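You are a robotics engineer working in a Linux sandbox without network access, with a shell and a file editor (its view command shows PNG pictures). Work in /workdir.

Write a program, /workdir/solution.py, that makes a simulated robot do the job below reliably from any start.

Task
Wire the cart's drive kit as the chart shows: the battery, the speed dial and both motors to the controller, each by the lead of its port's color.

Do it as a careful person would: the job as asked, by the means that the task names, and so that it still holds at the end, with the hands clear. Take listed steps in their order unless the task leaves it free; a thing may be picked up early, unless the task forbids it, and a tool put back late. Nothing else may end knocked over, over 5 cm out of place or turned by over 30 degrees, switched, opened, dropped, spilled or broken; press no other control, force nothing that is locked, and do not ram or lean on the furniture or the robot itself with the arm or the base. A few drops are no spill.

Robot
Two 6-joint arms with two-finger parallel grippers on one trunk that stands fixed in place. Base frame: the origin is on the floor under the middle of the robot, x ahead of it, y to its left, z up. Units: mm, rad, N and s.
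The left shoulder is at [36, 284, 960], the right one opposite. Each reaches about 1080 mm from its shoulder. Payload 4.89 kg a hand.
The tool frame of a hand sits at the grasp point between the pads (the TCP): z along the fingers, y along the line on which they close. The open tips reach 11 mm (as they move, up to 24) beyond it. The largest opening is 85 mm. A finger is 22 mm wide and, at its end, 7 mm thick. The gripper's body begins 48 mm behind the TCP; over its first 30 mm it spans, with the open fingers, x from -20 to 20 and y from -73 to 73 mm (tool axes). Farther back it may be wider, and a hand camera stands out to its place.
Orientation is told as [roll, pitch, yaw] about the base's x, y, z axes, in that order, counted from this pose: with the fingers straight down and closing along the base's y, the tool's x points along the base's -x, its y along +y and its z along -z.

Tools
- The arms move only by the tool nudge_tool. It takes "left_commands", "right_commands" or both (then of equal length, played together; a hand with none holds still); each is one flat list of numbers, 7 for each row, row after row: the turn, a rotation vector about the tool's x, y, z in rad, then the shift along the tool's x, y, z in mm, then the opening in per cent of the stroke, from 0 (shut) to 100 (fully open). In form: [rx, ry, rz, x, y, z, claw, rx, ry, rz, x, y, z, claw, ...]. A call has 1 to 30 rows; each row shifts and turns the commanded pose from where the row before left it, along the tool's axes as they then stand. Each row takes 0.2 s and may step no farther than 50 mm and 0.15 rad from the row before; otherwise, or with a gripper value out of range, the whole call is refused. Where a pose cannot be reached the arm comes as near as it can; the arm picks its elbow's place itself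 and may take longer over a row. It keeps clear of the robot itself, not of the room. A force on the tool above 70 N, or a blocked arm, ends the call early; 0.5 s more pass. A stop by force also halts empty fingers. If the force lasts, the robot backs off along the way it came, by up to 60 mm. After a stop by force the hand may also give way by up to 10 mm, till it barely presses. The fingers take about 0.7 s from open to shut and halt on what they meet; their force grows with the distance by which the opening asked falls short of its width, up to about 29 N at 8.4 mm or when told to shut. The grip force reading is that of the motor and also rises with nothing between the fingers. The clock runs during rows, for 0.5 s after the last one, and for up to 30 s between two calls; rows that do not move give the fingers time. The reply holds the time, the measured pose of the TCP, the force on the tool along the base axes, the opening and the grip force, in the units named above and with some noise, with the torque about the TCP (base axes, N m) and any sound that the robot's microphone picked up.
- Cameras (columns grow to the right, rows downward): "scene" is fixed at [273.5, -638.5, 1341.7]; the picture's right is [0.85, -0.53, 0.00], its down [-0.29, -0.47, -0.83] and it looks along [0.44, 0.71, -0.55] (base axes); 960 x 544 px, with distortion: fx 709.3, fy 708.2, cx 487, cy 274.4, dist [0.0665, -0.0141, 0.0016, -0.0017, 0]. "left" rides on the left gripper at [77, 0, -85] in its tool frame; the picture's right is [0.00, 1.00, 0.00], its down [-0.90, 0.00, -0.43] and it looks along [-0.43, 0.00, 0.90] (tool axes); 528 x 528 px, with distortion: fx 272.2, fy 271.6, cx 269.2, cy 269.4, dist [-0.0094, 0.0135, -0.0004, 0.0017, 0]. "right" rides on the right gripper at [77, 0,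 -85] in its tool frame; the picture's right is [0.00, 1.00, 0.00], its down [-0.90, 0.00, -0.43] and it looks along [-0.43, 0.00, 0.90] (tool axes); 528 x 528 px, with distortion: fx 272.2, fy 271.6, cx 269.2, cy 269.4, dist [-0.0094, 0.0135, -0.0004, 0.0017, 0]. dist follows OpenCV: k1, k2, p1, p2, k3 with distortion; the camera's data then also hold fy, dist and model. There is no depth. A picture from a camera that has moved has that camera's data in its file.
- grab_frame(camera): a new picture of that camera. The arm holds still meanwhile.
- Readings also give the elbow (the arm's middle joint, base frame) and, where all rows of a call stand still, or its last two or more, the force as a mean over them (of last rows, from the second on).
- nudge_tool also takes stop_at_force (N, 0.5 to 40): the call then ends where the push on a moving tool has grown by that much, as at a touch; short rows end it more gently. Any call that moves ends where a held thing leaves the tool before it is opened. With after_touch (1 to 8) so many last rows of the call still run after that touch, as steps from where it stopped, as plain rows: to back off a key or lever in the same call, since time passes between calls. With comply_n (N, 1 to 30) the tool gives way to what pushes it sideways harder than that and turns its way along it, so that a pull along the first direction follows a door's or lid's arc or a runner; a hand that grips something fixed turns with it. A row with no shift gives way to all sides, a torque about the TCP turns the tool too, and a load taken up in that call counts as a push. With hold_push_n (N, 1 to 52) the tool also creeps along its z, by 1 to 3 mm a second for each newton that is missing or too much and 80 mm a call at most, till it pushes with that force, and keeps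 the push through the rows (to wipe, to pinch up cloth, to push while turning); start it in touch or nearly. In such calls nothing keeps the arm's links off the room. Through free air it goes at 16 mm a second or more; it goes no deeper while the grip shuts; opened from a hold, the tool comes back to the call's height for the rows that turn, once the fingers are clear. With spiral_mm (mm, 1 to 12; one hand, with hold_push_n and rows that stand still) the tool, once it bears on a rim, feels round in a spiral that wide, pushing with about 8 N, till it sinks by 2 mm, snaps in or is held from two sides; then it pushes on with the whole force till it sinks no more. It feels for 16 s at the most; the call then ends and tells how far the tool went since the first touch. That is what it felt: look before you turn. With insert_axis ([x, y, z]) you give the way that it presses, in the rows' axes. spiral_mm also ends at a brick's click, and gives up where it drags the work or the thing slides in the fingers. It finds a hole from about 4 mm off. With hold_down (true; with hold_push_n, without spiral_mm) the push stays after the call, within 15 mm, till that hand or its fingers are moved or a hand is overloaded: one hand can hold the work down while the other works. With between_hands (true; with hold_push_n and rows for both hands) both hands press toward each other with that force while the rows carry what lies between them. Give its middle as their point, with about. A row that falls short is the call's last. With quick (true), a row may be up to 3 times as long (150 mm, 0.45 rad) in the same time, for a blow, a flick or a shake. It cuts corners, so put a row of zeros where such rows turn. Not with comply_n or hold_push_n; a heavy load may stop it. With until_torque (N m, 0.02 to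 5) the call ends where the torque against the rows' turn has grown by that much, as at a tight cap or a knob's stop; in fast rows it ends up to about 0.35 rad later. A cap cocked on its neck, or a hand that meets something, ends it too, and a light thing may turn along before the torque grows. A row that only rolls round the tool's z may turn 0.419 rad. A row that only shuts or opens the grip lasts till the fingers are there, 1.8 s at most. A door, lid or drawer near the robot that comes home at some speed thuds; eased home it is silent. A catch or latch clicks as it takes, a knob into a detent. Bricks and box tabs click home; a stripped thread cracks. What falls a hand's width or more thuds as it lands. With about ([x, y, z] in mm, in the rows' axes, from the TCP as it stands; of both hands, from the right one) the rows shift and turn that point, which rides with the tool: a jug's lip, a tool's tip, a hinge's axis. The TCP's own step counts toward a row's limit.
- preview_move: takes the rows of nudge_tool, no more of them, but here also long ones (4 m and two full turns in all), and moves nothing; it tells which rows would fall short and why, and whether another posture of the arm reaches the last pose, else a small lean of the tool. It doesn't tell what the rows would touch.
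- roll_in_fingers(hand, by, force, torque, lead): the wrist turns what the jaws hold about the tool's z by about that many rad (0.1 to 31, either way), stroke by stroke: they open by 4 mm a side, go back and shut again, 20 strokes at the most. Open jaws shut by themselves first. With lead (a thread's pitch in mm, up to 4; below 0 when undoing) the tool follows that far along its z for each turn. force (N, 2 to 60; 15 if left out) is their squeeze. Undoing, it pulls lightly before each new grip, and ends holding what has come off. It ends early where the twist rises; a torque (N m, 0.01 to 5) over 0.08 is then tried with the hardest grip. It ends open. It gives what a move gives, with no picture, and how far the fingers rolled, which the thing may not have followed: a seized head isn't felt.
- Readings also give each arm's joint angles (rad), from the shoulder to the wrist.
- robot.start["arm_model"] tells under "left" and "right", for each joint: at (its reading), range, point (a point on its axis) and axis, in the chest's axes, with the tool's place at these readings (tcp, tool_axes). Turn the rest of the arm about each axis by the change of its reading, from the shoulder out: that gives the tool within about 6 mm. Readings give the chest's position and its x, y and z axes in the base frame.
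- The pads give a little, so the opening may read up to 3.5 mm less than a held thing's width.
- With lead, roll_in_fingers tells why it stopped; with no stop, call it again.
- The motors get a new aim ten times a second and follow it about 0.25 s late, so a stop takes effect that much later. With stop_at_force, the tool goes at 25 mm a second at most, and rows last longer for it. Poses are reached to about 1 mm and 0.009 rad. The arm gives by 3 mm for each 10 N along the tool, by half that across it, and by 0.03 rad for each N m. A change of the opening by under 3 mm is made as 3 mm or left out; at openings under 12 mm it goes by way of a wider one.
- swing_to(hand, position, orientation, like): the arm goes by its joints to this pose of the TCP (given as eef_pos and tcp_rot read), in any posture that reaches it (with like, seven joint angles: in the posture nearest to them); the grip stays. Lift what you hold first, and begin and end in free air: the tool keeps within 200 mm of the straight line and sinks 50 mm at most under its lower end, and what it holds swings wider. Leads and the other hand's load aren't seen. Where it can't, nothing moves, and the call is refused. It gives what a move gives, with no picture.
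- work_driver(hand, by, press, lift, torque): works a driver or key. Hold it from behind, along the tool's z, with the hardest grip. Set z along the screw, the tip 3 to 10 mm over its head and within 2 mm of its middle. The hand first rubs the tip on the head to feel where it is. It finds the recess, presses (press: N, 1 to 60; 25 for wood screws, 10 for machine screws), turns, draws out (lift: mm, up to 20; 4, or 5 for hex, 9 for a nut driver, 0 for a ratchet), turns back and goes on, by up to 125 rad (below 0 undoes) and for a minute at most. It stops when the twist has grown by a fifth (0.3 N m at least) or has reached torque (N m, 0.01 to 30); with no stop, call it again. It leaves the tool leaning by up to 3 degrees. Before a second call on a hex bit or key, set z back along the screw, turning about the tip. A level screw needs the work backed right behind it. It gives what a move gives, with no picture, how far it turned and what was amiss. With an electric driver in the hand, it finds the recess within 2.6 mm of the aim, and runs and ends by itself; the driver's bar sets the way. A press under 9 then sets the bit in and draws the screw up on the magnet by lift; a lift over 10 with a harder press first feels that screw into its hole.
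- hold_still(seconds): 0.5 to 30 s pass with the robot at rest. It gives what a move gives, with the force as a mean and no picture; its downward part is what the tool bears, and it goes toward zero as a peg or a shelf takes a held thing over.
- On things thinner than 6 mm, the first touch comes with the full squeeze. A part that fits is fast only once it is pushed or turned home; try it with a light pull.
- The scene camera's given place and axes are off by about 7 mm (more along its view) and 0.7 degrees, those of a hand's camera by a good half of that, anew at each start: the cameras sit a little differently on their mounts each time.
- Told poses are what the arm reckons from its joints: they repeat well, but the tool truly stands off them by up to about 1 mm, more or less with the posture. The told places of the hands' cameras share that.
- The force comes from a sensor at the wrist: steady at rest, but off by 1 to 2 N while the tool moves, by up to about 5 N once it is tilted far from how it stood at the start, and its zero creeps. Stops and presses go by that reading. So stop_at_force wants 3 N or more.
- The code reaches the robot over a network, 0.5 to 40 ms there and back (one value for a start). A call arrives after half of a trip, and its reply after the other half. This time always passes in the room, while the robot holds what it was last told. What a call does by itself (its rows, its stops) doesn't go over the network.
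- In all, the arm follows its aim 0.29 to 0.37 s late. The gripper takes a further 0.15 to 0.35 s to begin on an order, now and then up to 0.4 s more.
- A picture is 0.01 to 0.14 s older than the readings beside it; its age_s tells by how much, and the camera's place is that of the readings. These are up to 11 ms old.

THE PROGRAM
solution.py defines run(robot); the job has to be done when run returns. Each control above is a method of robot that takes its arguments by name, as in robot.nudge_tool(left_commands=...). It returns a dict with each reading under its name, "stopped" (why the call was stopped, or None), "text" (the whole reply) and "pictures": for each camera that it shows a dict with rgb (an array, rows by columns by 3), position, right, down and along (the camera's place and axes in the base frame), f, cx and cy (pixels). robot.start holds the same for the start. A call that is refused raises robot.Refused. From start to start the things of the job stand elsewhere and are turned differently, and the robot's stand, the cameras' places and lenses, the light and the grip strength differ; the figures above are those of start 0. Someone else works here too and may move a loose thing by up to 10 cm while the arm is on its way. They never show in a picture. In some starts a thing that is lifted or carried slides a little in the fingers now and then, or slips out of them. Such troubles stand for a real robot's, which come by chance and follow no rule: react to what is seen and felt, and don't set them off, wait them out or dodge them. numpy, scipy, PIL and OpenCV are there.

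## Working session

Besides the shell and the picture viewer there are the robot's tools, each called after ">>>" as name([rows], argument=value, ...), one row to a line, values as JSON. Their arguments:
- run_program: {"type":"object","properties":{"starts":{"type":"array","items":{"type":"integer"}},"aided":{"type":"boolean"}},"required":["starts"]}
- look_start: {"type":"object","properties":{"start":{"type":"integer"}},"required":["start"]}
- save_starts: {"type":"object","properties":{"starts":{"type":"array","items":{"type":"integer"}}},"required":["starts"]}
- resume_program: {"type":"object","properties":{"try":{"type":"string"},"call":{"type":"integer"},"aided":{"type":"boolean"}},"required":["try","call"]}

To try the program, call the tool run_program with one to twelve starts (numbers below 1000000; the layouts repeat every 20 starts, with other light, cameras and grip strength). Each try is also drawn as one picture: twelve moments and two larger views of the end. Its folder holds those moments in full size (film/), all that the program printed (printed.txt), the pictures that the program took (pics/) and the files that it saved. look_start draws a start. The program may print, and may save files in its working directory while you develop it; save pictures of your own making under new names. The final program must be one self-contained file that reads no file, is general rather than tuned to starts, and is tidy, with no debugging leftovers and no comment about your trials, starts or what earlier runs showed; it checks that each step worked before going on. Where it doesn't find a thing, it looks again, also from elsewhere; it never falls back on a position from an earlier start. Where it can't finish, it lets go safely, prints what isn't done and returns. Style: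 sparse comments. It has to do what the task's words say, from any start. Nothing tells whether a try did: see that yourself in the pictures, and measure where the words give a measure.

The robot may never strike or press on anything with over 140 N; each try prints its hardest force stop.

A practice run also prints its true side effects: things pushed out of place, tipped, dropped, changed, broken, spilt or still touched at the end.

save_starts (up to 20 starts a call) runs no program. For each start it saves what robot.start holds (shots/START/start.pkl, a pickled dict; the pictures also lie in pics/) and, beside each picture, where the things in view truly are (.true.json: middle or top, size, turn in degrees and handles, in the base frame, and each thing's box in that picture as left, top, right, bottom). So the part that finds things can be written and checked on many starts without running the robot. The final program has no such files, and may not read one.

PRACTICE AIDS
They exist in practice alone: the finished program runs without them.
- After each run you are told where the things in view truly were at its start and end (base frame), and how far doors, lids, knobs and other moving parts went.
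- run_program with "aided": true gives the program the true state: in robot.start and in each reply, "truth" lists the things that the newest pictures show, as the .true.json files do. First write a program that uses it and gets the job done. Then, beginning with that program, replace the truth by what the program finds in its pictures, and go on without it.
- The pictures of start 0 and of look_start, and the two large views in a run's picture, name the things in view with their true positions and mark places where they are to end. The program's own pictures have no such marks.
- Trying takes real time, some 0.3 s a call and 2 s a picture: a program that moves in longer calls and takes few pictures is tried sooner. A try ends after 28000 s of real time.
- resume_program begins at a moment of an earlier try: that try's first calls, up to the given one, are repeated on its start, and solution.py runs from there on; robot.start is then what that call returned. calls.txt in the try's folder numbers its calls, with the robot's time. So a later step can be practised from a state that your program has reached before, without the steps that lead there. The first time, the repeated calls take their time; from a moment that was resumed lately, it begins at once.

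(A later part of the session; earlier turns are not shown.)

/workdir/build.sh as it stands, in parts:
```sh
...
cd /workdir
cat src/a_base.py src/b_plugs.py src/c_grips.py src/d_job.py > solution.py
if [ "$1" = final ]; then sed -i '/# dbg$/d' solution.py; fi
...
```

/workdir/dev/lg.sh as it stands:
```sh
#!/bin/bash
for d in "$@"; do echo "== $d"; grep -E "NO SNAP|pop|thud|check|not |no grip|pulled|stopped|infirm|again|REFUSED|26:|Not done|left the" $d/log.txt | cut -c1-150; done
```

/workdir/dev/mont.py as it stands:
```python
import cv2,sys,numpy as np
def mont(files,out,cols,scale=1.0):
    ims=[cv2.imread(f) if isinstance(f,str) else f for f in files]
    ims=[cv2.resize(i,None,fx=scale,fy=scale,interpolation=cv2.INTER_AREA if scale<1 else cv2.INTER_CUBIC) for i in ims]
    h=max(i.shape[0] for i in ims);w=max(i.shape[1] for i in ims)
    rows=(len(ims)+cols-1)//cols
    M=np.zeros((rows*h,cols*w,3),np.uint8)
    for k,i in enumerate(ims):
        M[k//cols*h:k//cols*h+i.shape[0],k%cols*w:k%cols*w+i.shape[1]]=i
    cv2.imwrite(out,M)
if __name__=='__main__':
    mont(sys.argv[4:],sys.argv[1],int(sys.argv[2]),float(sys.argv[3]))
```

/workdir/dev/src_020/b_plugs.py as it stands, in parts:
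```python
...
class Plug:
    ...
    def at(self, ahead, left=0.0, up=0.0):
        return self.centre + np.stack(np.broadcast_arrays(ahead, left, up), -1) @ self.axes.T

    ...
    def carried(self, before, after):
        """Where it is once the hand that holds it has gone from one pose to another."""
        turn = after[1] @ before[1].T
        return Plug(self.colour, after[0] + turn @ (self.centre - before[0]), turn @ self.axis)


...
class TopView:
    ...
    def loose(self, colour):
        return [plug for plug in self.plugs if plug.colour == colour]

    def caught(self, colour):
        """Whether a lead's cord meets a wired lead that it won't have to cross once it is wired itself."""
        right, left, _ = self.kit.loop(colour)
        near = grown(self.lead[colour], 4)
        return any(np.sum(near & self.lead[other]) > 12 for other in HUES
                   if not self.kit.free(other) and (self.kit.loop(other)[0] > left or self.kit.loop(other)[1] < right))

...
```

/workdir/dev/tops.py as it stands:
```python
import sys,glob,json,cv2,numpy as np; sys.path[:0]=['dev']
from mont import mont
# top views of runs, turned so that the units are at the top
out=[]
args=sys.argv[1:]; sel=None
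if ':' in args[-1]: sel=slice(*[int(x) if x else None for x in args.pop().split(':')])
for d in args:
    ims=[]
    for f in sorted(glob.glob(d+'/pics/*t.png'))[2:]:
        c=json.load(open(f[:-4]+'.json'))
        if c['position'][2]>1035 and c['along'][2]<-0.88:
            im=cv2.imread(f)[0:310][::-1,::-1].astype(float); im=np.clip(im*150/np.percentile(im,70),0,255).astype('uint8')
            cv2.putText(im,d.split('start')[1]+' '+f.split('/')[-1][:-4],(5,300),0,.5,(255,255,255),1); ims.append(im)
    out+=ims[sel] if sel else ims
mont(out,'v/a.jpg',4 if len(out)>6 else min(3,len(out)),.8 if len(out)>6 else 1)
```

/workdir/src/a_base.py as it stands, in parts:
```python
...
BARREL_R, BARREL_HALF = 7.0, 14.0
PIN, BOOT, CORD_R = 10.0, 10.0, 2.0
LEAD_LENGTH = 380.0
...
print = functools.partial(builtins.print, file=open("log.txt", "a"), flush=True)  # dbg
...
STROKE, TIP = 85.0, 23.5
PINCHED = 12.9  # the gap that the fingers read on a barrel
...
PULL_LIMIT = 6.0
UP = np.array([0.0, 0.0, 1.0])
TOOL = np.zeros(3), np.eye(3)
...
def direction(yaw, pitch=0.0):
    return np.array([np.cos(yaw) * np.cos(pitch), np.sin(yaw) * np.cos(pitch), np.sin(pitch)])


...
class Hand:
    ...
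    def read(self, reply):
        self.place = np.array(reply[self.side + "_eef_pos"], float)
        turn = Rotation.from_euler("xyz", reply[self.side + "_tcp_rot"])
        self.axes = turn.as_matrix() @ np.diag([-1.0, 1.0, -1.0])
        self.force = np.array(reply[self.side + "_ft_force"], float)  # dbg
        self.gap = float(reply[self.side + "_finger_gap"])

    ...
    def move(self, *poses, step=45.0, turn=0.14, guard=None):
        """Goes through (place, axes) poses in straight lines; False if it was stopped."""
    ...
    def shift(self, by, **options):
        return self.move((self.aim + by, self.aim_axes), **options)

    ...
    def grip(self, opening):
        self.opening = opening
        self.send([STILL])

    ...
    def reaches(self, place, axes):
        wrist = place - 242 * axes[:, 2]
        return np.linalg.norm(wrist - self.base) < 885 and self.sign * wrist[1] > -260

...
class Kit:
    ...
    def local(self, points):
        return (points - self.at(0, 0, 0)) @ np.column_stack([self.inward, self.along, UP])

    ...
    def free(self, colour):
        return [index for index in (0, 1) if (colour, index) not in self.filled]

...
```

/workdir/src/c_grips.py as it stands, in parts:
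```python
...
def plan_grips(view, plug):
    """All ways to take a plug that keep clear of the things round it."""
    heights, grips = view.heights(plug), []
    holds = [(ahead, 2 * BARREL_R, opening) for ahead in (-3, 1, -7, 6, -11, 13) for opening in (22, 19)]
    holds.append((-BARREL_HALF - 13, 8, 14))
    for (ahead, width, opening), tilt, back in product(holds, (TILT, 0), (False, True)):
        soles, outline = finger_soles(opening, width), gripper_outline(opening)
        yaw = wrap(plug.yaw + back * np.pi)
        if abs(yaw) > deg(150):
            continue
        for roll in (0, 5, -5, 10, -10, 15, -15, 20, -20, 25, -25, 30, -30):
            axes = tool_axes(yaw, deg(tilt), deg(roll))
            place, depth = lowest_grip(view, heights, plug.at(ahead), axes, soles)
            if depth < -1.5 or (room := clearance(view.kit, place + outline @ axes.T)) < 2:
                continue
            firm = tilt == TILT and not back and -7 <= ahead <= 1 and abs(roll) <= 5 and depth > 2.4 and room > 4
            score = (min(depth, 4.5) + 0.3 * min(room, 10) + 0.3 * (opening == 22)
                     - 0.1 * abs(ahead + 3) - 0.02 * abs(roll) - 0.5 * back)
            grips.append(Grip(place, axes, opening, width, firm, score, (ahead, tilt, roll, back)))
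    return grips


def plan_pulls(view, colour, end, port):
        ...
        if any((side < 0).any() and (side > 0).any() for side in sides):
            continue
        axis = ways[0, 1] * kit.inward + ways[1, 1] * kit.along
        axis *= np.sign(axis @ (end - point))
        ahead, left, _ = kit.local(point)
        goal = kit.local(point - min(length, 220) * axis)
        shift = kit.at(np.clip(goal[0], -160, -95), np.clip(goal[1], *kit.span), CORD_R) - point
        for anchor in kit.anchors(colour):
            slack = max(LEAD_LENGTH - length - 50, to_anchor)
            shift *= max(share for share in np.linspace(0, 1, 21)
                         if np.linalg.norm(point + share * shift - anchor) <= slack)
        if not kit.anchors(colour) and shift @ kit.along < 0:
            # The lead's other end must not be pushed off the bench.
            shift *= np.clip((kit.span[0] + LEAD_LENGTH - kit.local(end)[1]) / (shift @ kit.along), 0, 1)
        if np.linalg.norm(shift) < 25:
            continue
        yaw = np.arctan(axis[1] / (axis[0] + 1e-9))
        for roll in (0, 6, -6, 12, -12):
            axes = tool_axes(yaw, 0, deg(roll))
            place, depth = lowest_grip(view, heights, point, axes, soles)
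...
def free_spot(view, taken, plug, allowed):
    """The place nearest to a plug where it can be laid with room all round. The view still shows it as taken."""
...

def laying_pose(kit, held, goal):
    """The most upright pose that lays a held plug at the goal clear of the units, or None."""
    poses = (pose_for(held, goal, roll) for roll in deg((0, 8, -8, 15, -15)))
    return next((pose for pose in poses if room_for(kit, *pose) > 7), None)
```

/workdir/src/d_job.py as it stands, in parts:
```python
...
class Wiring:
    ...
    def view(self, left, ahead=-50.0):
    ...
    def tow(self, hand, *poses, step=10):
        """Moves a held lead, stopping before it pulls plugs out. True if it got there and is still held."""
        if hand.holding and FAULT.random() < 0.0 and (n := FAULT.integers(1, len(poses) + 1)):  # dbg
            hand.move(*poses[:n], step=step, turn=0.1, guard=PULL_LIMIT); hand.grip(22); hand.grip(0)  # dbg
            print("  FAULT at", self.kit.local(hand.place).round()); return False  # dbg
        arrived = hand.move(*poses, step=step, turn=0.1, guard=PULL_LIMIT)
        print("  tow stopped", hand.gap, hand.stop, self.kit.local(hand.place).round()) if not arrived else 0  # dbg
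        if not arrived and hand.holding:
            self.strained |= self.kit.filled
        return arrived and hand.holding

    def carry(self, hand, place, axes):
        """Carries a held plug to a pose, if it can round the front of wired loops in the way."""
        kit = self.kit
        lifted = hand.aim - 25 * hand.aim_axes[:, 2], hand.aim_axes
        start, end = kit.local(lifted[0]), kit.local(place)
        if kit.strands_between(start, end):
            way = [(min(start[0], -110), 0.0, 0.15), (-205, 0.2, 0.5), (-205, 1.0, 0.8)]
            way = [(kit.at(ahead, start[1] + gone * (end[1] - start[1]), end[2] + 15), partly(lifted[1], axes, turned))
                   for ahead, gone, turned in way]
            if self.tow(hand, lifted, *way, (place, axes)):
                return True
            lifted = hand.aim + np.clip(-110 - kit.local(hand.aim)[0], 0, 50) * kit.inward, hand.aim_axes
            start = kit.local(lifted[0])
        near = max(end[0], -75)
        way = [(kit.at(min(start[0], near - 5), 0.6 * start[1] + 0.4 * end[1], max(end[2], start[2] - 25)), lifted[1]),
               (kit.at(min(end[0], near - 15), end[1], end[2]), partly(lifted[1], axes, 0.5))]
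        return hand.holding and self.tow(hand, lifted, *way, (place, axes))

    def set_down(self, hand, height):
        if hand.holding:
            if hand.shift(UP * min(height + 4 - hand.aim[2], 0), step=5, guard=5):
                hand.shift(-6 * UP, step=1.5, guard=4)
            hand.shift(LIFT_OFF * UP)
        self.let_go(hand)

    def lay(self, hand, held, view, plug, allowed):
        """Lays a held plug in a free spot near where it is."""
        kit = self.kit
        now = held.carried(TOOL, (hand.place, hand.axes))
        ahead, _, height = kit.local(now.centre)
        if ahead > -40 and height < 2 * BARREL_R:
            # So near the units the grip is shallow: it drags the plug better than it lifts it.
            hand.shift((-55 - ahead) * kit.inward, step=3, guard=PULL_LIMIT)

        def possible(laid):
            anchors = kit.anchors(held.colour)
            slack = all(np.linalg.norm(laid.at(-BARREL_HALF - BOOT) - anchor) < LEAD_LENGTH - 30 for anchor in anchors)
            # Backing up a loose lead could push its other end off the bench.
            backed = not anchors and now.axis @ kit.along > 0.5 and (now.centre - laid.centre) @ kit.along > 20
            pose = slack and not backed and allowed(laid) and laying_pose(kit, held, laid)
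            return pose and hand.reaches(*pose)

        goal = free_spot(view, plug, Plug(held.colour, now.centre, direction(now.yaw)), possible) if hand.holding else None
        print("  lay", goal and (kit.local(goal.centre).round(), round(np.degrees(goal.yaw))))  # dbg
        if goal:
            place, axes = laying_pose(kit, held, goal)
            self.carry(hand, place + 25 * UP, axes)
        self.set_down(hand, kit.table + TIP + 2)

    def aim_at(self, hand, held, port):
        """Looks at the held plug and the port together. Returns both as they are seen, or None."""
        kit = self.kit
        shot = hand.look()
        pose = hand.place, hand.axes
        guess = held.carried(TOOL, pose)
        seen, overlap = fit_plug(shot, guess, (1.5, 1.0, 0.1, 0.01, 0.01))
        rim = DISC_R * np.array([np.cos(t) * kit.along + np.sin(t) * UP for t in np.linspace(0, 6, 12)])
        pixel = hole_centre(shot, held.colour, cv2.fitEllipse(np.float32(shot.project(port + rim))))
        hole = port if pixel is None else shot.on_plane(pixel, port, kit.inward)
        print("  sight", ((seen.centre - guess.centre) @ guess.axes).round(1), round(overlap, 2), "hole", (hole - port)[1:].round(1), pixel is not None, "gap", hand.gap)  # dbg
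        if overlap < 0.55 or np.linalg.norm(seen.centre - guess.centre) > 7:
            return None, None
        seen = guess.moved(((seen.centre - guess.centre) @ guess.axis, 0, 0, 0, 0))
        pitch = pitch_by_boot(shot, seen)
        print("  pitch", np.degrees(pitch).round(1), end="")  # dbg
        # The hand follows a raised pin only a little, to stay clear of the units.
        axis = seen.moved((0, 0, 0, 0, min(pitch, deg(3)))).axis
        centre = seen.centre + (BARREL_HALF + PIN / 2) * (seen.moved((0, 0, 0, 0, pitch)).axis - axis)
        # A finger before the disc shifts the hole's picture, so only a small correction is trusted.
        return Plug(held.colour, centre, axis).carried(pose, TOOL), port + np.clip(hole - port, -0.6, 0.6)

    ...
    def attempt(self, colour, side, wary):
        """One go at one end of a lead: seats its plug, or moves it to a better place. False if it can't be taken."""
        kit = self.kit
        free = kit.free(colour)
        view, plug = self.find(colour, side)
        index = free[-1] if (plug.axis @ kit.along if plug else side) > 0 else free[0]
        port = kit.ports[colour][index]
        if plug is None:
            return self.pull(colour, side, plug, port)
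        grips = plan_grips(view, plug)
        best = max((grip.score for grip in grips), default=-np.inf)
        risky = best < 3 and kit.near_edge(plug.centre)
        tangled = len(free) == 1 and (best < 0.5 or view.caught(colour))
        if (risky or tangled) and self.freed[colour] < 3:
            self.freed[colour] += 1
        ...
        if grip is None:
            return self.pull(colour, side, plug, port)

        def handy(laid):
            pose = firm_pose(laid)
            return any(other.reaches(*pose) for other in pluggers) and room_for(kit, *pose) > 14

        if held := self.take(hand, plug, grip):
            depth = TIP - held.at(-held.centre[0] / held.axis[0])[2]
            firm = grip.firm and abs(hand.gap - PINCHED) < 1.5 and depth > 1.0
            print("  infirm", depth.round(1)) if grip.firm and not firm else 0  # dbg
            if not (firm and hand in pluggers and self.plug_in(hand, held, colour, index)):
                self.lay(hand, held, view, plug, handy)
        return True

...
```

```bash
cd /workdir && cp -r src dev/src_021; dev/lg.sh runs/021_start* | grep -v "pulled"; cat runs/021_start60/log.txt | grep -v -E "sight|hover" | cut -c1-150; python dev/tops.py runs/021_start73 -3:
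```

```text
== runs/021_start60
  tow stopped 0.0  the force on the tool changed by as muc [-48. 147.  37.]
  tow stopped 0.0  the force on the tool changed by as muc [-51. 140.  37.]
  not taken
  not taken
   <heard: pop>view right -188 [('y', -37, -196, 41), ('y', -94, -77, 86), ('b', -90, -215, -91), ('g', -192, -208, -89)]
check: empty yellow 0
  tow stopped 7.5  the force on the tool changed by as muc [-189.  151.   65.]
  15: [-0.3  0.   0.5]  22: [-0.2  0.   0.6]  26: [-0.1  0.   0.6]   [-26.   3.   6.] left NO SNAP
  again red 1 1.5 True
  15: [1.2 0.2 0.5]  22: [ 1.2 -0.1  0.6]  26: [ 1.3 -0.1  0.7]   [-29.   4.   7.] left NO SNAP
  again red 0 -0.5 True
  15: [-0.3  0.1 -0.3]  22: [-0.2  0.2 -0.2]  26: [-0.1  0.1 -0.1]   [-26.   8.   4.] left NO SNAP
  again yellow 1 -0.5 True
== runs/021_start62
== runs/021_start63
== runs/021_start64
== runs/021_start65
== runs/021_start67
== runs/021_start69
  tow stopped 0.0  the force on the tool changed by as muc [-54. 294.  36.]
  15: [-0.8 -0.5 -0.1]  22: [-0.7 -0.6  0. ]  26: [-0.5 -0.6  0.1]   [-28.   7.   5.] left NO SNAP
  again red 0 1.5 True
== runs/021_start71
== runs/021_start72
== runs/021_start73
  tow stopped 0.0  the held thing left the tool; the comma [ -92. -220.   43.]
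  tow stopped 0.0  the held thing left the tool; the comma [ -87. -223.   46.]
  tow stopped 0.0  the held thing left the tool; the comma [ -90. -218.   44.]
view right -210 [('r', -109, -277, -89), ('y', -83, -120, -93), ('b', -92, -214, -92), ('g', -192, -208, -89)]
view left 210 [('r', -45, 135, 62), ('y', -62, 303, 87), ('b', -119, 210, 92), ('g', -199, 216, 92)]
  red left grip (13, 10, -15, False) 19 False 0.4
  lay (array([-160.,  197.,    7.]), 61)
  tow stopped 0.0  the force on the tool changed by as muc [-48. 147.  37.]
view left 210 [('r', -44, 135, 62), ('y', -60, 303, 87), ('b', -119, 210, 92), ('g', -200, 217, 92)]
  red left grip (6, 10, -15, False) 19 False 1.4
  lay (array([-160.,  197.,    7.]), 62)
  tow stopped 0.0  the force on the tool changed by as muc [-51. 140.  37.]
view left 210 [('r', -45, 135, 63), ('y', -60, 303, 87), ('b', -119, 210, 92), ('g', -200, 217, 91)]
  red left grip (6, 10, -20, False) 19 False 0.4
  not taken
view left 210 [('r', -48, 137, 62), ('y', -60, 303, 87), ('b', -119, 210, 92), ('g', -199, 217, 91)]
  red left grip (-27.0, 0, -10, False) 14 False 0.2
  not taken
view left 200 [('r', -46, 137, 67), ('y', -60, 302, 87), ('b', -119, 210, 92), ('g', -199, 217, 91)]
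  red left grip (-3, 0, -10, False) 19 False -0.2
  lay (array([-155.,  182.,    7.]), 67)
view left 200 [('r', -155, 184, 77), ('y', -60, 302, 88), ('b', -119, 210, 92), ('g', -200, 216, 91)]
  red left grip (-3, 10, 0, False) 22 True 7.7
  pitch -0.6  15: [-4.4  0.2  0.1]   <heard: snap>  22: [0.6 0.2 0.2]   [-18.   2.   3.] left True
view right -138 [('r', -125, -188, -81), ('y', -81, -122, -93), ('b', -92, -214, -92), ('g', -192, -208, -89)]
  red right grip (-7, 10, 0, False) 22 True 7.3
  pitch -1.0  15: [-2.7  0.7 -0.1]   <heard: snap>  22: [2.1 0.8 0. ]   [-23.  -1.   4.] right True
view right -200 [('y', -81, -121, -93), ('b', -93, -215, -92), ('g', -192, -208, -89)]
  yellow right grip (-7, 10, 0, False) 19 True 5.4
  pitch 1.5  15: [-2.   0.3  0.4]   <heard: snap>  22: [2.4 0.6 0.7]   [-23.  -0.   4.] right True
view left 147 [('y', -77, 193, 70), ('b', -117, 210, 92), ('g', -200, 216, 91)]
  caught False 6.8
view left 105 [('y', -77, 194, 70), ('b', -117, 210, 92), ('g', -200, 217, 91)]
  yellow left grip (-5, -1) 18 False -6.5
  touch True past -0.6  gap 2.9 [-0.1  0.2  0. ]
  pulled [-128.  -33.   24.] [  -8. -220.    0.] None
   <heard: pop>view right -188 [('y', -37, -196, 41), ('y', -94, -77, 86), ('b', -90, -215, -91), ('g', -192, -208, -89)]
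view right 7 [('y', -37, -196, 40), ('y', -94, -78, 86), ('b', -116, 210, 92), ('b', -90, -214, -91), ('g', -191, -208, -89), ('g', -200, 218, 91)]
view left 202 [('b', -116, 210, 92), ('g', -200, 217, 91)]
check: empty yellow 0
view right -200 [('y', -37, -196, 41), ('y', -94, -76, 86), ('b', -90, -215, -91), ('g', -192, -208, -89)]
  yellow right grip (-27.0, 10, 0, False) 14 False 5.0
  lay (array([ -60., -113.,    7.]), 41)
view right -200 [('y', -64, -113, 44), ('y', -83, -19, 61), ('b', -98, -215, -92), ('g', -192, -208, -89)]
  yellow right grip (-3, 10, 0, False) 22 True 7.7
  pitch -1.0  15: [-2.4  0.5  0.4]   <heard: snap>  22: [1.8 0.5 0.6]   [-22.  -4.   4.] right True
view right -170 [('b', -98, -216, -92), ('g', -192, -209, -89)]
view right 30 [('y', -17, 136, 37), ('b', -117, 210, 92), ('b', -98, -215, -91), ('g', -200, 217, 91), ('g', -192, -207, -90)]
  caught False 1.6
view right -8 [('y', -16, 136, 37), ('b', -116, 210, 92), ('b', -98, -216, -92), ('g', -192, -208, -89), ('g', -200, 217, 91)]
  yellow right grip (-3, 4) 18 False -10.9
  touch True past -0.8  gap 2.9 [0.5 0.7 0.6]
  pulled [-67.  93.  26.] [-41. -52.   0.] None
view right -170 [('b', -97, -216, -92), ('g', -192, -208, -89)]
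view right 30 [('y', -62, 165, 55), ('b', -117, 211, 92), ('b', -98, -214, -91), ('g', -200, 217, 91), ('g', -192, -207, -89)]
view left 165 [('y', -62, 165, 58), ('b', -116, 210, 92), ('g', -200, 217, 91)]
  caught False 5.1
view left 6 [('y', -62, 166, 56), ('b', -98, -216, -91), ('b', -117, 210, 92), ('g', -192, -208, -89), ('g', -200, 217, 91)]
  yellow left grip (-3, 5) 18 False -10.0
  touch True past -0.5  gap 2.9 [-0.5 -0.4  0.1]
  pulled [-86. 129.  24.] [-21. -37.   0.] None
view right -170 [('b', -97, -215, -92), ('g', -192, -208, -89)]
view right 30 [('y', -85, 153, 63), ('b', -116, 211, 92), ('b', -98, -215, -92), ('g', -200, 217, 90), ('g', -192, -207, -90)]
  yellow right grip (-11, 0, 5, False) 22 False 6.9
  lay (array([-75., 137.,   7.]), 63)
view right -170 [('b', -98, -216, -92), ('g', -192, -209, -89)]
view right 30 [('y', -76, 159, 66), ('b', -117, 211, 92), ('b', -98, -215, -91), ('g', -200, 218, 91), ('g', -192, -207, -88)]
  yellow right grip (-11, 0, 0, False) 22 False 7.0
  lay (array([-80., 142.,   7.]), 67)
view right -170 [('b', -98, -216, -92), ('g', -192, -208, -89)]
view right 30 [('y', -79, 163, 69), ('b', -117, 211, 93), ('b', -98, -215, -91), ('g', -200, 217, 91), ('g', -192, -207, -89)]
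view left 163 [('y', -79, 162, 70), ('b', -117, 210, 93), ('g', -200, 217, 91)]
  yellow left grip (-27.0, 0, 0, False) 14 False 5.1
  lay (array([-155.,  237.,    7.]), 70)
  tow stopped 7.5  the force on the tool changed by as muc [-189.  151.   65.]
view left 200 [('y', -153, 235, 87), ('b', -117, 210, 93), ('g', -200, 217, 91)]
  blue left grip (-3, 10, 0, False) 22 True 7.7
  pitch 0.6  15: [-3.6  0.1  0.3]   <heard: snap>  22: [ 1.7 -0.   0.3]   [-15.  -0.   2.] left True
view left -28 [('b', -110, -82, -81), ('g', -192, -208, -89)]
  blue left grip (-7, 10, 0, False) 22 True 7.3
  pitch 1.1  15: [-3.   0.2  0.9]   <heard: snap>  22: [ 1.9 -0.2  0.9]   [-21.   5.   4.] left True
view right -200 [('g', -192, -208, -89)]
  green right grip (-3, 10, 0, False) 22 True 7.7
  pitch 1.6  15: [-3.3  0.1  1.6]   <heard: snap>  22: [1.  0.1 1.4]   [-20.  -0.   7.] right True
view left 42 [('y', -153, 235, 90), ('g', -201, 75, 94)]
  green left grip (1, 10, 0, False) 22 True 7.3
  pitch 1.2  15: [-4.8  0.2  0.7]   <heard: snap>  22: [0.9 0.4 0.7]   [-18.   4.   4.] left True
view right -188 []
view right 7 [('y', -153, 235, 90)]
view left 202 [('y', -152, 234, 90)]
  15: [-0.3  0.   0.5]  22: [-0.2  0.   0.6]  26: [-0.1  0.   0.6]   [-26.   3.   6.] left NO SNAP
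  again red 1 1.5 True
view right -170 []
view right 30 [('y', -153, 235, 90)]
view left 235 [('y', -153, 235, 91)]
  yellow right grip (1, 10, 0, False) 22 True 7.3
  pitch 1.6  15: [-1.5  0.4  0.8]   <heard: snap>  22: [3.  0.2 0.7]   [-22.   0.   5.] right True
view right -188 []
view right 7 []
view left 202 []
  15: [1.2 0.2 0.5]  22: [ 1.2 -0.1  0.6]  26: [ 1.3 -0.1  0.7]   [-29.   4.   7.] left NO SNAP
  again red 0 -0.5 True
  15: [-0.3  0.1 -0.3]  22: [-0.2  0.2 -0.2]  26: [-0.1  0.1 -0.1]   [-26.   8.   4.] left NO SNAP
  again yellow 1 -0.5 True
view right -188 []
view right 7 []
view left 202 []
```

View /workdir/v/a.jpg

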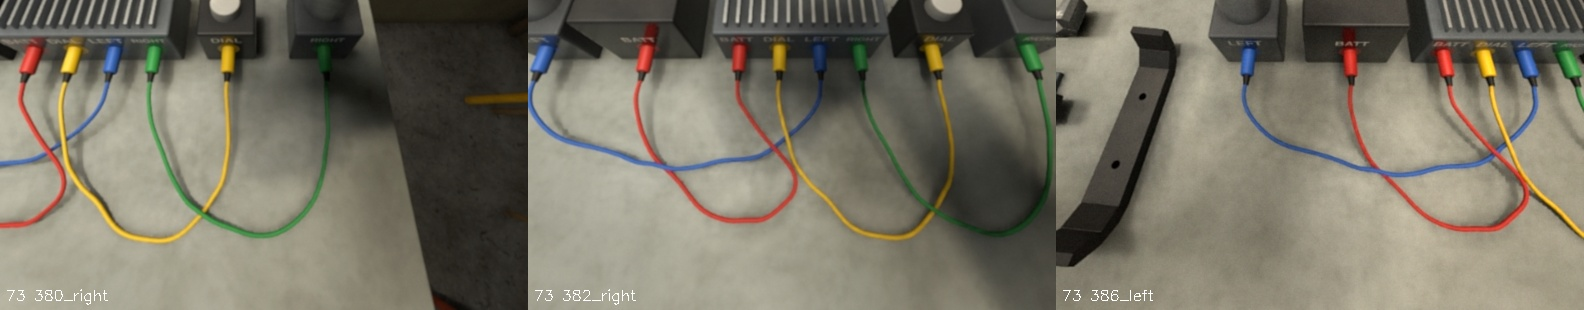

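```bash
cd /workdir && grep -B4 -A1 "tow stopped" runs/021_start73/log.txt runs/021_start69/log.txt -h | cut -c1-150; grep -A3 "red left grip" runs/019_start40/log.txt | head -4; python - <<'E'
import glob,re,collections,ast
# outcome of non-firm plug grips by kind
rows=[]
for d in sorted(glob.glob('runs/01[5679]_*')+glob.glob('runs/02*_*')):
    L=open(d+'/log.txt').read().splitlines()
    for i,l in enumerate(L):
        m=re.match(r'\s+(\w+) (\w+) grip \((\S+), (\S+), (\S+), (\w+)\) (\d+) False (\S+)',l)
        if not m: continue
        j=i+1
        while j<len(L) and 'view ' not in L[j]: j+=1
        t=' '.join(L[i+1:j]); bad='not taken' in t or 'stopped 0.0' in t or 'lay None' in t
        rows.append((float(m[3]),int(m[4]),abs(int(m[5])),float(m[8]),bad))
by=collections.defaultdict(list)
for a,t,r,s,b in rows: by[a,t].append((s,r,b))
for k in sorted(by): print(k,' '.join(f"{s}/{r}{'X' if b else ''}" for s,r,b in sorted(by[k])))
E
```

```text
view right -138 [('r', -81, -207, -83), ('y', -135, -288, -92), ('b', -72, -187, -71), ('g', -194, -189, -91)]
  red right grip (13, 0, 20, False) 22 False 1.1
  hover [-0.8  0.1 -0. ] 0.4 0.95  touch True past 0.6  gap 11.5 [ 0.1 -0.7  1.8]
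  lay (array([-105., -203.,    7.]), -83)
  tow stopped 0.0  the held thing left the tool; the comma [ -92. -220.   43.]
view right -138 [('r', -78, -206, -82), ('y', -135, -288, -92), ('b', -69, -187, -71), ('g', -194, -189, -91)]
  red right grip (13, 10, -15, True) 19 False 0.7
  hover [-2.9  0.5  0. ] -2.4 0.84  touch True past -0.4  gap 11.9 [ 0.7 -0.4  1.9]
  lay (array([-105., -203.,    7.]), -84)
  tow stopped 0.0  the held thing left the tool; the comma [ -87. -223.   46.]
view right -138 [('r', -79, -205, -84), ('y', -135, -288, -93), ('b', -67, -187, -70), ('g', -195, -189, -91)]
  red right grip (13, 0, -20, True) 19 False 1.1
  hover [-1.3  0.4 -0. ] -1.4 0.88  touch True past -0.1  gap 12.2 [ 0.5 -0.3  0.9]
  lay (array([-105., -203.,    7.]), -86)
  tow stopped 0.0  the held thing left the tool; the comma [ -90. -218.   44.]
view right -138 [('r', -75, -205, -84), ('y', -135, -288, -93), ('b', -60, -185, -69), ('g', -194, -189, -91)]
--
view left 210 [('r', -36, 296, 79), ('y', -134, 235, 87), ('b', -67, 208, 88), ('g', -169, 178, 86)]
  red left grip (-3, 0, -20, False) 19 False 2.4
  hover [-0.4 -1.9 -0. ] 0.4 0.94  touch True past 0.1  gap 12.5 [0.  0.4 2.1]
  lay (array([-80., 307.,   7.]), 79)
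  tow stopped 0.0  the force on the tool changed by as muc [-54. 294.  36.]
view left 210 [('r', -42, 296, 82), ('y', -134, 235, 87), ('b', -67, 207, 87), ('g', -169, 178, 86)]
  red left grip (-27.0, 0, -10, False) 14 False -0.2
  hover [-0.5  0.9 -0. ] -0.8 0.94  touch True past 0.2  gap 7.1 [-0.3  0.   0.1]
  lay (array([-160.,  198.,    7.]), 61)
view left 210 [('r', -161, 201, 72), ('y', -66, 302, 87), ('b', -119, 209, 92), ('g', -200, 216, 91)]
(-27.0, 0) -1.4/30X -0.9/30X -0.7/25 -0.6/25 -0.3/25 -0.2/10 -0.2/25X 0.2/10X 0.4/25X 1.3/20 2.6/15 4.2/10 4.2/10 4.2/10 5.1/0 5.1/0 5.1/0 5.1/0
(-27.0, 10) -0.2/15X 2.3/10X 5.0/0
(-11.0, 0) 5.4/10 6.6/5 6.9/5 7.0/0
(-7.0, 0) 0.5/25X 5.8/10
(-3.0, 0) -0.2/10 0.3/25 0.4/25 1.2/25X 1.3/25 1.6/25X 1.8/20 2.0/20 2.3/20 2.4/20 2.4/20 2.4/20 2.4/20 2.4/20 2.4/20 2.4/20X 2.5/20 2.6/20 2.6/20 2.6/20 2.7/20 2.8/15 3.2/20 3.2/20 3.2/20 3.2/20 3.2/20 3.2/20 3.3/15 3.3/15 3.5/15 3.7/15 3.7/15 4.0/15 4.0/15 4.1/0 4.1/15 4.2/15 4.3/15 4.4/15 4.5/15 4.7/10 4.7/15 4.7/15 4.7/15 4.7/15 4.7/15 5.2/0 5.2/10 5.4/10 5.5/0 5.5/0X 5.5/10 5.6/10 5.8/10 6.0/10 6.1/5 6.1/5 6.1/10 6.2/5 6.2/10 6.2/10 6.2/10 6.2/10 6.2/10 6.2/10 6.2/10 6.2/10 6.2/10 6.2/10 6.2/10 6.2/10 6.2/10 6.2/10 6.2/10 6.2/10X 6.3/5 6.3/5 6.3/5 6.5/5 6.6/5 6.7/5 6.9/5 7.8/0
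(1.0, 0) 5.1/0
(6.0, 0) 2.3/20 5.3/0 5.3/10 6.5/5 6.6/0 6.6/0 6.8/5 6.9/0 6.9/0
(6.0, 10) 0.4/20X 1.4/15X
(13.0, 0) 1.1/20X 1.1/20X 4.6/10
(13.0, 10) 0.4/15X 0.7/15X
```

```bash
cd /workdir && python - <<'E'
def sub(path, old, new):
    s=open(path).read(); assert s.count(old)==1,(path,old,s.count(old)); open(path,'w').write(s.replace(old,new))
b='src/b_plugs.py'; c='src/c_grips.py'; d='src/d_job.py'
sub(c,'''            if depth < -1.5 or (room''','''            if depth < (1.0 if tilt else -1.5) or (room''')
sub(c,'''            slack = max(LEAD_LENGTH - length - 50, to_anchor)
            shift *= max(share for share in np.linspace(0, 1, 21)
                         if np.linalg.norm(point + share * shift - anchor) <= slack)
''','''            bend = point - 40 * axis - anchor
            slack = max(LEAD_LENGTH - length - 90, np.linalg.norm(bend))
            shift *= max(share for share in np.linspace(0, 1, 21) if np.linalg.norm(bend + share * shift) <= slack)
''')
sub(c,'''def laying_pose(''','''def bite(held):
    """How far the fingertips reach past the axis of a plug, given in the tool frame."""
    return TIP - held.at(-held.centre[0] / held.axis[0])[2]


def laying_pose(''')
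sub(b,'''    def caught(self, colour):''','''    def is_left_end(self, plug):
        rest = [self.kit.local(other.centre)[1] for other in self.loose(plug.colour) if other is not plug]
        return self.kit.local(plug.centre)[1] > np.mean(rest or self.left[self.lead[plug.colour]])

    def caught(self, colour):''')
sub(d,'''        index = free[-1] if (plug.axis @ kit.along if plug else side) > 0 else free[0]
''','''        index = free[-1] if (view.is_left_end(plug) if plug else side > 0) else free[0]
''')
sub(d,'''            depth = TIP - held.at(-held.centre[0] / held.axis[0])[2]
            firm = grip.firm and abs(hand.gap - PINCHED) < 1.5 and depth > 1.0
            print("  infirm", depth.round(1)) if grip.firm and not firm else 0  # dbg
''','''            firm = grip.firm and abs(hand.gap - PINCHED) < 1.5 and bite(held) > 1.0
            print("  infirm", bite(held).round(1)) if grip.firm and not firm else 0  # dbg
''')
s=open(d).read()
a=s.index("    def lay("); e=s.index("    def aim_at(")
s=s[:a]+'''    def lay(self, hand, held, view, plug, allowed):
        """Lays a held plug in a free spot near where it is."""
        kit = self.kit
        now = held.carried(TOOL, (hand.place, hand.axes))

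        def possible(laid):
            anchors = kit.anchors(held.colour)
            slack = all(np.linalg.norm(laid.at(-BARREL_HALF - BOOT) - anchor) < LEAD_LENGTH - 30 for anchor in anchors)
            # Backing up a loose lead could push its other end off the bench.
            backed = not anchors and now.axis @ kit.along > 0.5 and (now.centre - laid.centre) @ kit.along > 20
            pose = slack and not backed and allowed(laid) and laying_pose(kit, held, laid)
            return pose and hand.reaches(*pose)

        level = replace(now, axis=direction(now.yaw))
        goal = free_spot(view, plug, level, possible) if hand.holding else None
        print("  lay", goal and (kit.local(goal.centre).round(), round(np.degrees(goal.yaw))), "bite", bite(held).round(1))  # dbg
        if goal:
            ahead, _, height = kit.local(now.centre)
            if height < 2 * BARREL_R and (ahead > -40 or bite(held) < 1.0):
                # A shallow grip drags a plug better than it lifts it.
                way = (goal.centre - now.centre) * (1, 1, 0)
                way = (-55 - ahead) * kit.inward if ahead > -40 else way * 25 / max(np.linalg.norm(way), 25)
                hand.shift(way, step=3, guard=PULL_LIMIT)
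            place, axes = laying_pose(kit, held, goal)
            self.carry(hand, place + 25 * UP, axes)
        self.set_down(hand, kit.table + TIP + 2)

'''+s[e:]
open(d,'w').write(s)
sub(d,'''        kit = self.kit
        lifted = hand.aim - 25 * hand.aim_axes[:, 2], hand.aim_axes
''','''        kit = self.kit
        lifted = hand.aim - 25 * hand.aim_axes[:, 2], hand.aim_axes
''')
sub(d,'''        arrived = hand.move(*poses, step=step, turn=0.1, guard=PULL_LIMIT)
''','''        arrived = hand.holding and hand.move(*poses, step=step, turn=0.1, guard=PULL_LIMIT)
''')
sub(d,'''        return hand.holding and self.tow(hand, lifted, *way, (place, axes))''','''        return self.tow(hand, lifted, *way, (place, axes))''')
E
./build.sh; rm -f log.txt
```

```text
(no output)
```

>>> run_program(starts=[60,73,74,76,77,78,80,89])

```text
start 60: the program ran to its end; ended at 621 s after 344 calls; force stops 0; side effects: none; picture: runs/022_start60/film.png
truly, at the start (base frame, mm): red lead middle [687.0, -74.0, 745.0]; red plug middle [744.0, 127.0, 747.0], turned 155.0 degrees; red plug middle [680.0, -284.0, 746.0], turned 1.0 degrees; yellow lead middle [717.0, 83.0, 743.0]; yellow plug middle [727.0, 294.0, 747.0], turned -3.0 degrees; yellow plug middle [707.0, -129.0, 747.0], turned -3.0 degrees; blue lead middle [685.0, -10.0, 743.0]; blue plug middle [670.0, 201.0, 747.0], turned 2.0 degrees; blue plug middle [697.0, -221.0, 747.0], turned -2.0 degrees; green lead middle [596.0, -3.0, 743.0]; green plug middle [590.0, 208.0, 746.0], turned 1.0 degrees; green plug middle [598.0, -215.0, 746.0], turned -179.0 degrees; new bag bracket middle [710.0, 385.0, 765.0], turned -6.0 degrees
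truly, at the end (base frame, mm): red lead middle [666.0, 92.0, 757.0]; red plug middle [776.0, 155.0, 776.0], turned 89.0 degrees; red plug middle [776.0, 53.0, 776.0], turned 91.0 degrees; yellow lead middle [675.0, -97.0, 759.0]; yellow plug middle [776.0, 9.0, 776.0], turned -91.0 degrees; yellow plug middle [776.0, -160.0, 777.0], turned -84.0 degrees; blue lead middle [699.0, 114.0, 757.0]; blue plug middle [776.0, 265.0, 776.0], turned 91.0 degrees; blue plug middle [776.0, -35.0, 776.0], turned 88.0 degrees; green lead middle [671.0, -179.0, 759.0]; green plug middle [776.0, -79.0, 776.0], turned -93.0 degrees; green plug middle [776.0, -265.0, 776.0], turned -89.0 degrees; star knob middle [625.0, 460.0, 749.0], turned -90.0 degrees; new bag bracket middle [710.0, 385.0, 765.0], turned -6.0 degrees; star knob middle [625.0, 520.0, 749.0], turned -90.0 degrees; clamp plate middle [625.0, 625.0, 744.0], turned -90.0 degrees
wired 8 grips 15

start 73: the program ran to its end; ended at 578 s after 314 calls; force stops 0; side effects: none; picture: runs/022_start73/film.png
truly, at the start (base frame, mm): red lead middle [724.0, -61.0, 743.0]; red plug middle [754.0, 149.0, 746.0], turned 173.0 degrees; red plug middle [700.0, -271.0, 746.0], turned -7.0 degrees; yellow lead middle [662.0, -83.0, 743.0]; yellow plug middle [672.0, 129.0, 747.0], turned 176.0 degrees; yellow plug middle [652.0, -294.0, 747.0], turned -3.0 degrees; blue lead middle [712.0, 40.0, 744.0]; blue plug middle [704.0, 250.0, 746.0], turned -179.0 degrees; blue plug middle [772.0, -156.0, 746.0], turned 31.0 degrees; green lead middle [600.0, 15.0, 743.0]; green plug middle [601.0, 227.0, 746.0], turned -1.0 degrees; green plug middle [595.0, -197.0, 746.0], turned 179.0 degrees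; new bag bracket middle [710.0, 385.0, 765.0], turned -6.0 degrees; star knob middle [625.0, 460.0, 749.0], turned -90.0 degrees; star knob middle [625.0, 520.0, 749.0], turned -90.0 degrees
truly, at the end (base frame, mm): red lead middle [677.0, 71.0, 758.0]; red plug middle [776.0, 155.0, 776.0], turned 91.0 degrees; red plug middle [776.0, 53.0, 776.0], turned 90.0 degrees; yellow lead middle [670.0, -84.0, 758.0]; yellow plug middle [776.0, 9.0, 776.0], turned -137.0 degrees; yellow plug middle [776.0, -160.0, 776.0], turned 89.0 degrees; blue lead middle [697.0, 114.0, 762.0]; blue plug middle [776.0, 265.0, 776.0], turned 93.0 degrees; blue plug middle [776.0, -35.0, 776.0], turned 87.0 degrees; green lead middle [671.0, -179.0, 759.0]; green plug middle [776.0, -79.0, 776.0], turned -89.0 degrees; green plug middle [776.0, -265.0, 776.0], turned -88.0 degrees; star knob middle [625.0, 460.0, 749.0], turned -90.0 degrees; new bag bracket middle [710.0, 385.0, 765.0], turned -6.0 degrees; cracked bag bracket middle [840.0, 575.0, 765.0], turned -90.0 degrees; bag rest leaflet middle [1009.0, 585.0, 873.0], turned -90.0 degrees
wired 8 grips 13

start 74: the program ran to its end; ended at 604 s after 332 calls; force stops 0; side effects: none; picture: runs/022_start74/film.png
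truly, at the start (base frame, mm): red lead middle [702.0, -87.0, 743.0]; red plug middle [744.0, 119.0, 746.0], turned 156.0 degrees; red plug middle [710.0, -297.0, 746.0], turned 5.0 degrees; yellow lead middle [659.0, 57.0, 743.0]; yellow plug middle [665.0, 269.0, 747.0], turned -2.0 degrees; yellow plug middle [655.0, -154.0, 747.0], turned -1.0 degrees; blue lead middle [748.0, 39.0, 743.0]; blue plug middle [744.0, 251.0, 747.0], turned -179.0 degrees; blue plug middle [750.0, -172.0, 747.0], turned 2.0 degrees; green lead middle [677.0, -6.0, 744.0]; green plug middle [637.0, 199.0, 746.0], turned 16.0 degrees; green plug middle [687.0, -217.0, 746.0], turned -176.0 degrees; new bag bracket middle [710.0, 385.0, 765.0], turned -6.0 degrees; star knob middle [625.0, 460.0, 749.0], turned -90.0 degrees; star knob middle [625.0, 520.0, 749.0], turned -90.0 degrees
truly, at the end (base frame, mm): red lead middle [681.0, 138.0, 759.0]; red plug middle [776.0, 155.0, 776.0], turned 89.0 degrees; red plug middle [776.0, 53.0, 776.0], turned 90.0 degrees; yellow lead middle [668.0, -80.0, 758.0]; yellow plug middle [776.0, 9.0, 776.0], turned -89.0 degrees; yellow plug middle [776.0, -160.0, 776.0], turned 101.0 degrees; blue lead middle [700.0, 114.0, 754.0]; blue plug middle [776.0, 265.0, 776.0], turned 90.0 degrees; blue plug middle [776.0, -35.0, 776.0], turned 89.0 degrees; green lead middle [672.0, -174.0, 759.0]; green plug middle [776.0, -79.0, 776.0], turned -92.0 degrees; green plug middle [776.0, -265.0, 776.0], turned -90.0 degrees; star knob middle [625.0, 460.0, 749.0], turned -90.0 degrees; new bag bracket middle [710.0, 385.0, 765.0], turned -6.0 degrees; star knob middle [625.0, 520.0, 749.0], turned -90.0 degrees; clamp plate middle [625.0, 625.0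, 744.0], turned -90.0 degrees
wired 8 grips 13

start 76: the program ran to its end; ended at 689 s after 361 calls; force stops 0; side effects: none; picture: runs/022_start76/film.png
truly, at the start (base frame, mm): red lead middle [671.0, 84.0, 744.0]; red plug middle [661.0, 292.0, 746.0], turned 8.0 degrees; red plug middle [679.0, -125.0, 747.0], turned -166.0 degrees; yellow lead middle [655.0, -76.0, 743.0]; yellow plug middle [648.0, 135.0, 746.0], turned -174.0 degrees; yellow plug middle [666.0, -288.0, 746.0], turned 4.0 degrees; blue lead middle [759.0, 90.0, 743.0]; blue plug middle [762.0, 302.0, 747.0], turned 0.0 degrees; blue plug middle [758.0, -122.0, 747.0], turned 0.0 degrees; green lead middle [625.0, -7.0, 743.0]; green plug middle [630.0, 204.0, 746.0], turned -2.0 degrees; green plug middle [616.0, -219.0, 746.0], turned 178.0 degrees; new bag bracket middle [710.0, 385.0, 765.0], turned -6.0 degrees; star knob middle [625.0, 460.0, 749.0], turned -90.0 degrees; star knob middle [625.0, 520.0, 749.0], turned -90.0 degrees
truly, at the end (base frame, mm): red lead middle [705.0, 44.0, 761.0]; red plug middle [776.0, 155.0, 776.0], turned -88.0 degrees; red plug middle [776.0, 53.0, 776.0], turned -94.0 degrees; yellow lead middle [675.0, -97.0, 756.0]; yellow plug middle [776.0, 9.0, 776.0], turned -90.0 degrees; yellow plug middle [776.0, -160.0, 776.0], turned 92.0 degrees; blue lead middle [700.0, 113.0, 755.0]; blue plug middle [776.0, 265.0, 776.0], turned 90.0 degrees; blue plug middle [776.0, -35.0, 776.0], turned 90.0 degrees; green lead middle [670.0, -179.0, 759.0]; green plug middle [776.0, -79.0, 776.0], turned -92.0 degrees; green plug middle [775.0, -265.0, 776.0], turned -88.0 degrees; star knob middle [625.0, 460.0, 749.0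], turned -90.0 degrees; new bag bracket middle [710.0, 385.0, 765.0], turned -6.0 degrees; cracked bag bracket middle [840.0, 575.0, 765.0], turned -90.0 degrees; bag rest leaflet middle [1009.0, 585.0, 873.0], turned -90.0 degrees
wired 8 grips 12

start 77: the program ran to its end; ended at 509 s after 280 calls; force stops 0; side effects: none; picture: runs/022_start77/film.png
truly, at the start (base frame, mm): red lead middle [701.0, -91.0, 743.0]; red plug middle [683.0, 120.0, 746.0], turned -174.0 degrees; red plug middle [723.0, -301.0, 746.0], turned 6.0 degrees; yellow lead middle [659.0, -51.0, 743.0]; yellow plug middle [648.0, 161.0, 747.0], turned -178.0 degrees; yellow plug middle [669.0, -262.0, 747.0], turned 3.0 degrees; blue lead middle [720.0, 4.0, 743.0]; blue plug middle [715.0, 215.0, 747.0], turned 2.0 degrees; blue plug middle [726.0, -208.0, 747.0], turned 2.0 degrees; green lead middle [616.0, -36.0, 743.0]; green plug middle [606.0, 176.0, 746.0], turned 2.0 degrees; green plug middle [623.0, -247.0, 746.0], turned -178.0 degrees; new bag bracket middle [710.0, 385.0, 765.0], turned -6.0 degrees; star knob middle [625.0, 460.0, 749.0], turned -90.0 degrees
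truly, at the end (base frame, mm): red lead middle [666.0, 90.0, 757.0]; red plug middle [776.0, 155.0, 776.0], turned 90.0 degrees; red plug middle [776.0, 53.0, 776.0], turned 91.0 degrees; yellow lead middle [671.0, -91.0, 757.0]; yellow plug middle [776.0, 9.0, 776.0], turned -90.0 degrees; yellow plug middle [776.0, -160.0, 775.0], turned 111.0 degrees; blue lead middle [698.0, 114.0, 756.0]; blue plug middle [776.0, 265.0, 776.0], turned -103.0 degrees; blue plug middle [776.0, -35.0, 776.0], turned -91.0 degrees; green lead middle [671.0, -180.0, 759.0]; green plug middle [776.0, -79.0, 776.0], turned -92.0 degrees; green plug middle [776.0, -265.0, 776.0], turned -89.0 degrees; star knob middle [625.0, 460.0, 749.0], turned -90.0 degrees; new bag bracket middle [710.0, 385.0, 765.0], turned -6.0 degrees; star knob middle [625.0, 520.0, 749.0], turned -90.0 degrees; clamp plate middle [625.0, 625.0, 744.0], turned -90.0 degrees
wired 8 grips 11

start 78: the program ran to its end; ended at 673 s after 364 calls; force stops 0; side effects: none; picture: runs/022_start78/film.png
truly, at the start (base frame, mm): red lead middle [752.0, 97.0, 744.0]; red plug middle [755.0, 309.0, 746.0], turned -180.0 degrees; red plug middle [759.0, -114.0, 747.0], turned -2.0 degrees; yellow lead middle [746.0, -76.0, 744.0]; yellow plug middle [716.0, 130.0, 747.0], turned -153.0 degrees; yellow plug middle [749.0, -287.0, 746.0], turned -1.0 degrees; blue lead middle [699.0, 34.0, 743.0]; blue plug middle [678.0, 245.0, 747.0], turned 6.0 degrees; blue plug middle [720.0, -177.0, 747.0], turned 6.0 degrees; green lead middle [603.0, -13.0, 743.0]; green plug middle [603.0, 199.0, 746.0], turned -1.0 degrees; green plug middle [599.0, -225.0, 746.0], turned 179.0 degrees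; new bag bracket middle [710.0, 385.0, 765.0], turned -6.0 degrees; star knob middle [625.0, 460.0, 749.0], turned -90.0 degrees; star knob middle [625.0, 520.0, 749.0], turned -90.0 degrees
truly, at the end (base frame, mm): red lead middle [681.0, 64.0, 756.0]; red plug middle [776.0, 154.0, 776.0], turned 91.0 degrees; red plug middle [776.0, 53.0, 776.0], turned 92.0 degrees; yellow lead middle [670.0, -89.0, 758.0]; yellow plug middle [776.0, 9.0, 776.0], turned -91.0 degrees; yellow plug middle [776.0, -160.0, 776.0], turned 89.0 degrees; blue lead middle [700.0, 114.0, 756.0]; blue plug middle [776.0, 265.0, 776.0], turned 93.0 degrees; blue plug middle [776.0, -35.0, 776.0], turned 87.0 degrees; green lead middle [670.0, -179.0, 759.0]; green plug middle [776.0, -79.0, 776.0], turned -91.0 degrees; green plug middle [775.0, -265.0, 776.0], turned -87.0 degrees; new bag bracket middle [710.0, 385.0, 765.0], turned -6.0 degrees; cracked bag bracket middle [840.0, 575.0, 765.0], turned -90.0 degrees; bag rest leaflet middle [1009.0, 585.0, 873.0], turned -90.0 degrees
wired 8 grips 16

start 80: the program ran to its end; ended at 620 s after 336 calls; force stops 0; side effects: none; picture: runs/022_start80/film.png
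truly, at the start (base frame, mm): red lead middle [687.0, -74.0, 745.0]; red plug middle [744.0, 127.0, 747.0], turned 155.0 degrees; red plug middle [680.0, -284.0, 746.0], turned 1.0 degrees; yellow lead middle [717.0, 83.0, 743.0]; yellow plug middle [727.0, 294.0, 747.0], turned -3.0 degrees; yellow plug middle [706.0, -129.0, 747.0], turned -3.0 degrees; blue lead middle [685.0, -10.0, 743.0]; blue plug middle [671.0, 201.0, 747.0], turned 2.0 degrees; blue plug middle [697.0, -222.0, 747.0], turned -2.0 degrees; green lead middle [596.0, -3.0, 743.0]; green plug middle [590.0, 208.0, 746.0], turned 1.0 degrees; green plug middle [598.0, -215.0, 746.0], turned -179.0 degrees; new bag bracket middle [710.0, 385.0, 765.0], turned -6.0 degrees; star knob middle [625.0, 460.0, 749.0], turned -90.0 degrees
truly, at the end (base frame, mm): red lead middle [666.0, 92.0, 757.0]; red plug middle [776.0, 155.0, 776.0], turned 89.0 degrees; red plug middle [776.0, 53.0, 776.0], turned 92.0 degrees; yellow lead middle [677.0, -99.0, 758.0]; yellow plug middle [776.0, 9.0, 776.0], turned -89.0 degrees; yellow plug middle [776.0, -160.0, 776.0], turned -91.0 degrees; blue lead middle [699.0, 114.0, 756.0]; blue plug middle [776.0, 265.0, 776.0], turned 90.0 degrees; blue plug middle [776.0, -35.0, 776.0], turned 92.0 degrees; green lead middle [673.0, -186.0, 758.0]; green plug middle [776.0, -79.0, 776.0], turned -87.0 degrees; green plug middle [776.0, -265.0, 776.0], turned -89.0 degrees; star knob middle [625.0, 460.0, 749.0], turned -90.0 degrees; new bag bracket middle [710.0, 385.0, 765.0], turned -6.0 degrees; cracked bag bracket middle [840.0, 575.0, 765.0], turned -90.0 degrees; bag rest leaflet middle [1009.0, 585.0, 873.0], turned -90.0 degrees
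wired 8 grips 14

start 89: the program ran to its end; ended at 649 s after 349 calls; force stops 0; side effects: none; picture: runs/022_start89/film.png
truly, at the start (base frame, mm): red lead middle [762.0, 30.0, 744.0]; red plug middle [804.0, 238.0, 746.0], turned 169.0 degrees; red plug middle [724.0, -178.0, 746.0], turned -11.0 degrees; yellow lead middle [693.0, -35.0, 743.0]; yellow plug middle [706.0, 177.0, 747.0], turned 176.0 degrees; yellow plug middle [681.0, -246.0, 747.0], turned -3.0 degrees; blue lead middle [765.0, -62.0, 743.0]; blue plug middle [773.0, 149.0, 747.0], turned 7.0 degrees; blue plug middle [758.0, -274.0, 747.0], turned -2.0 degrees; green lead middle [658.0, -91.0, 743.0]; green plug middle [671.0, 120.0, 746.0], turned -4.0 degrees; green plug middle [642.0, -303.0, 746.0], turned 176.0 degrees; new bag bracket middle [760.0, 335.0, 765.0], turned -6.0 degrees
truly, at the end (base frame, mm): red lead middle [716.0, 44.0, 757.0]; red plug middle [826.0, 105.0, 776.0], turned 90.0 degrees; red plug middle [826.0, 3.0, 776.0], turned 92.0 degrees; yellow lead middle [723.0, -140.0, 756.0]; yellow plug middle [826.0, -41.0, 776.0], turned 89.0 degrees; yellow plug middle [826.0, -210.0, 776.0], turned 92.0 degrees; blue lead middle [747.0, 63.0, 757.0]; blue plug middle [826.0, 215.0, 776.0], turned -91.0 degrees; blue plug middle [826.0, -85.0, 776.0], turned -88.0 degrees; green lead middle [725.0, -238.0, 758.0]; green plug middle [826.0, -129.0, 776.0], turned -91.0 degrees; green plug middle [826.0, -315.0, 776.0], turned -91.0 degrees; star knob middle [675.0, 410.0, 749.0], turned -90.0 degrees; new bag bracket middle [760.0, 335.0, 765.0], turned -6.0 degrees; cracked bag bracket middle [890.0, 525.0, 765.0], turned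 -90.0 degrees
wired 8 grips 15
```

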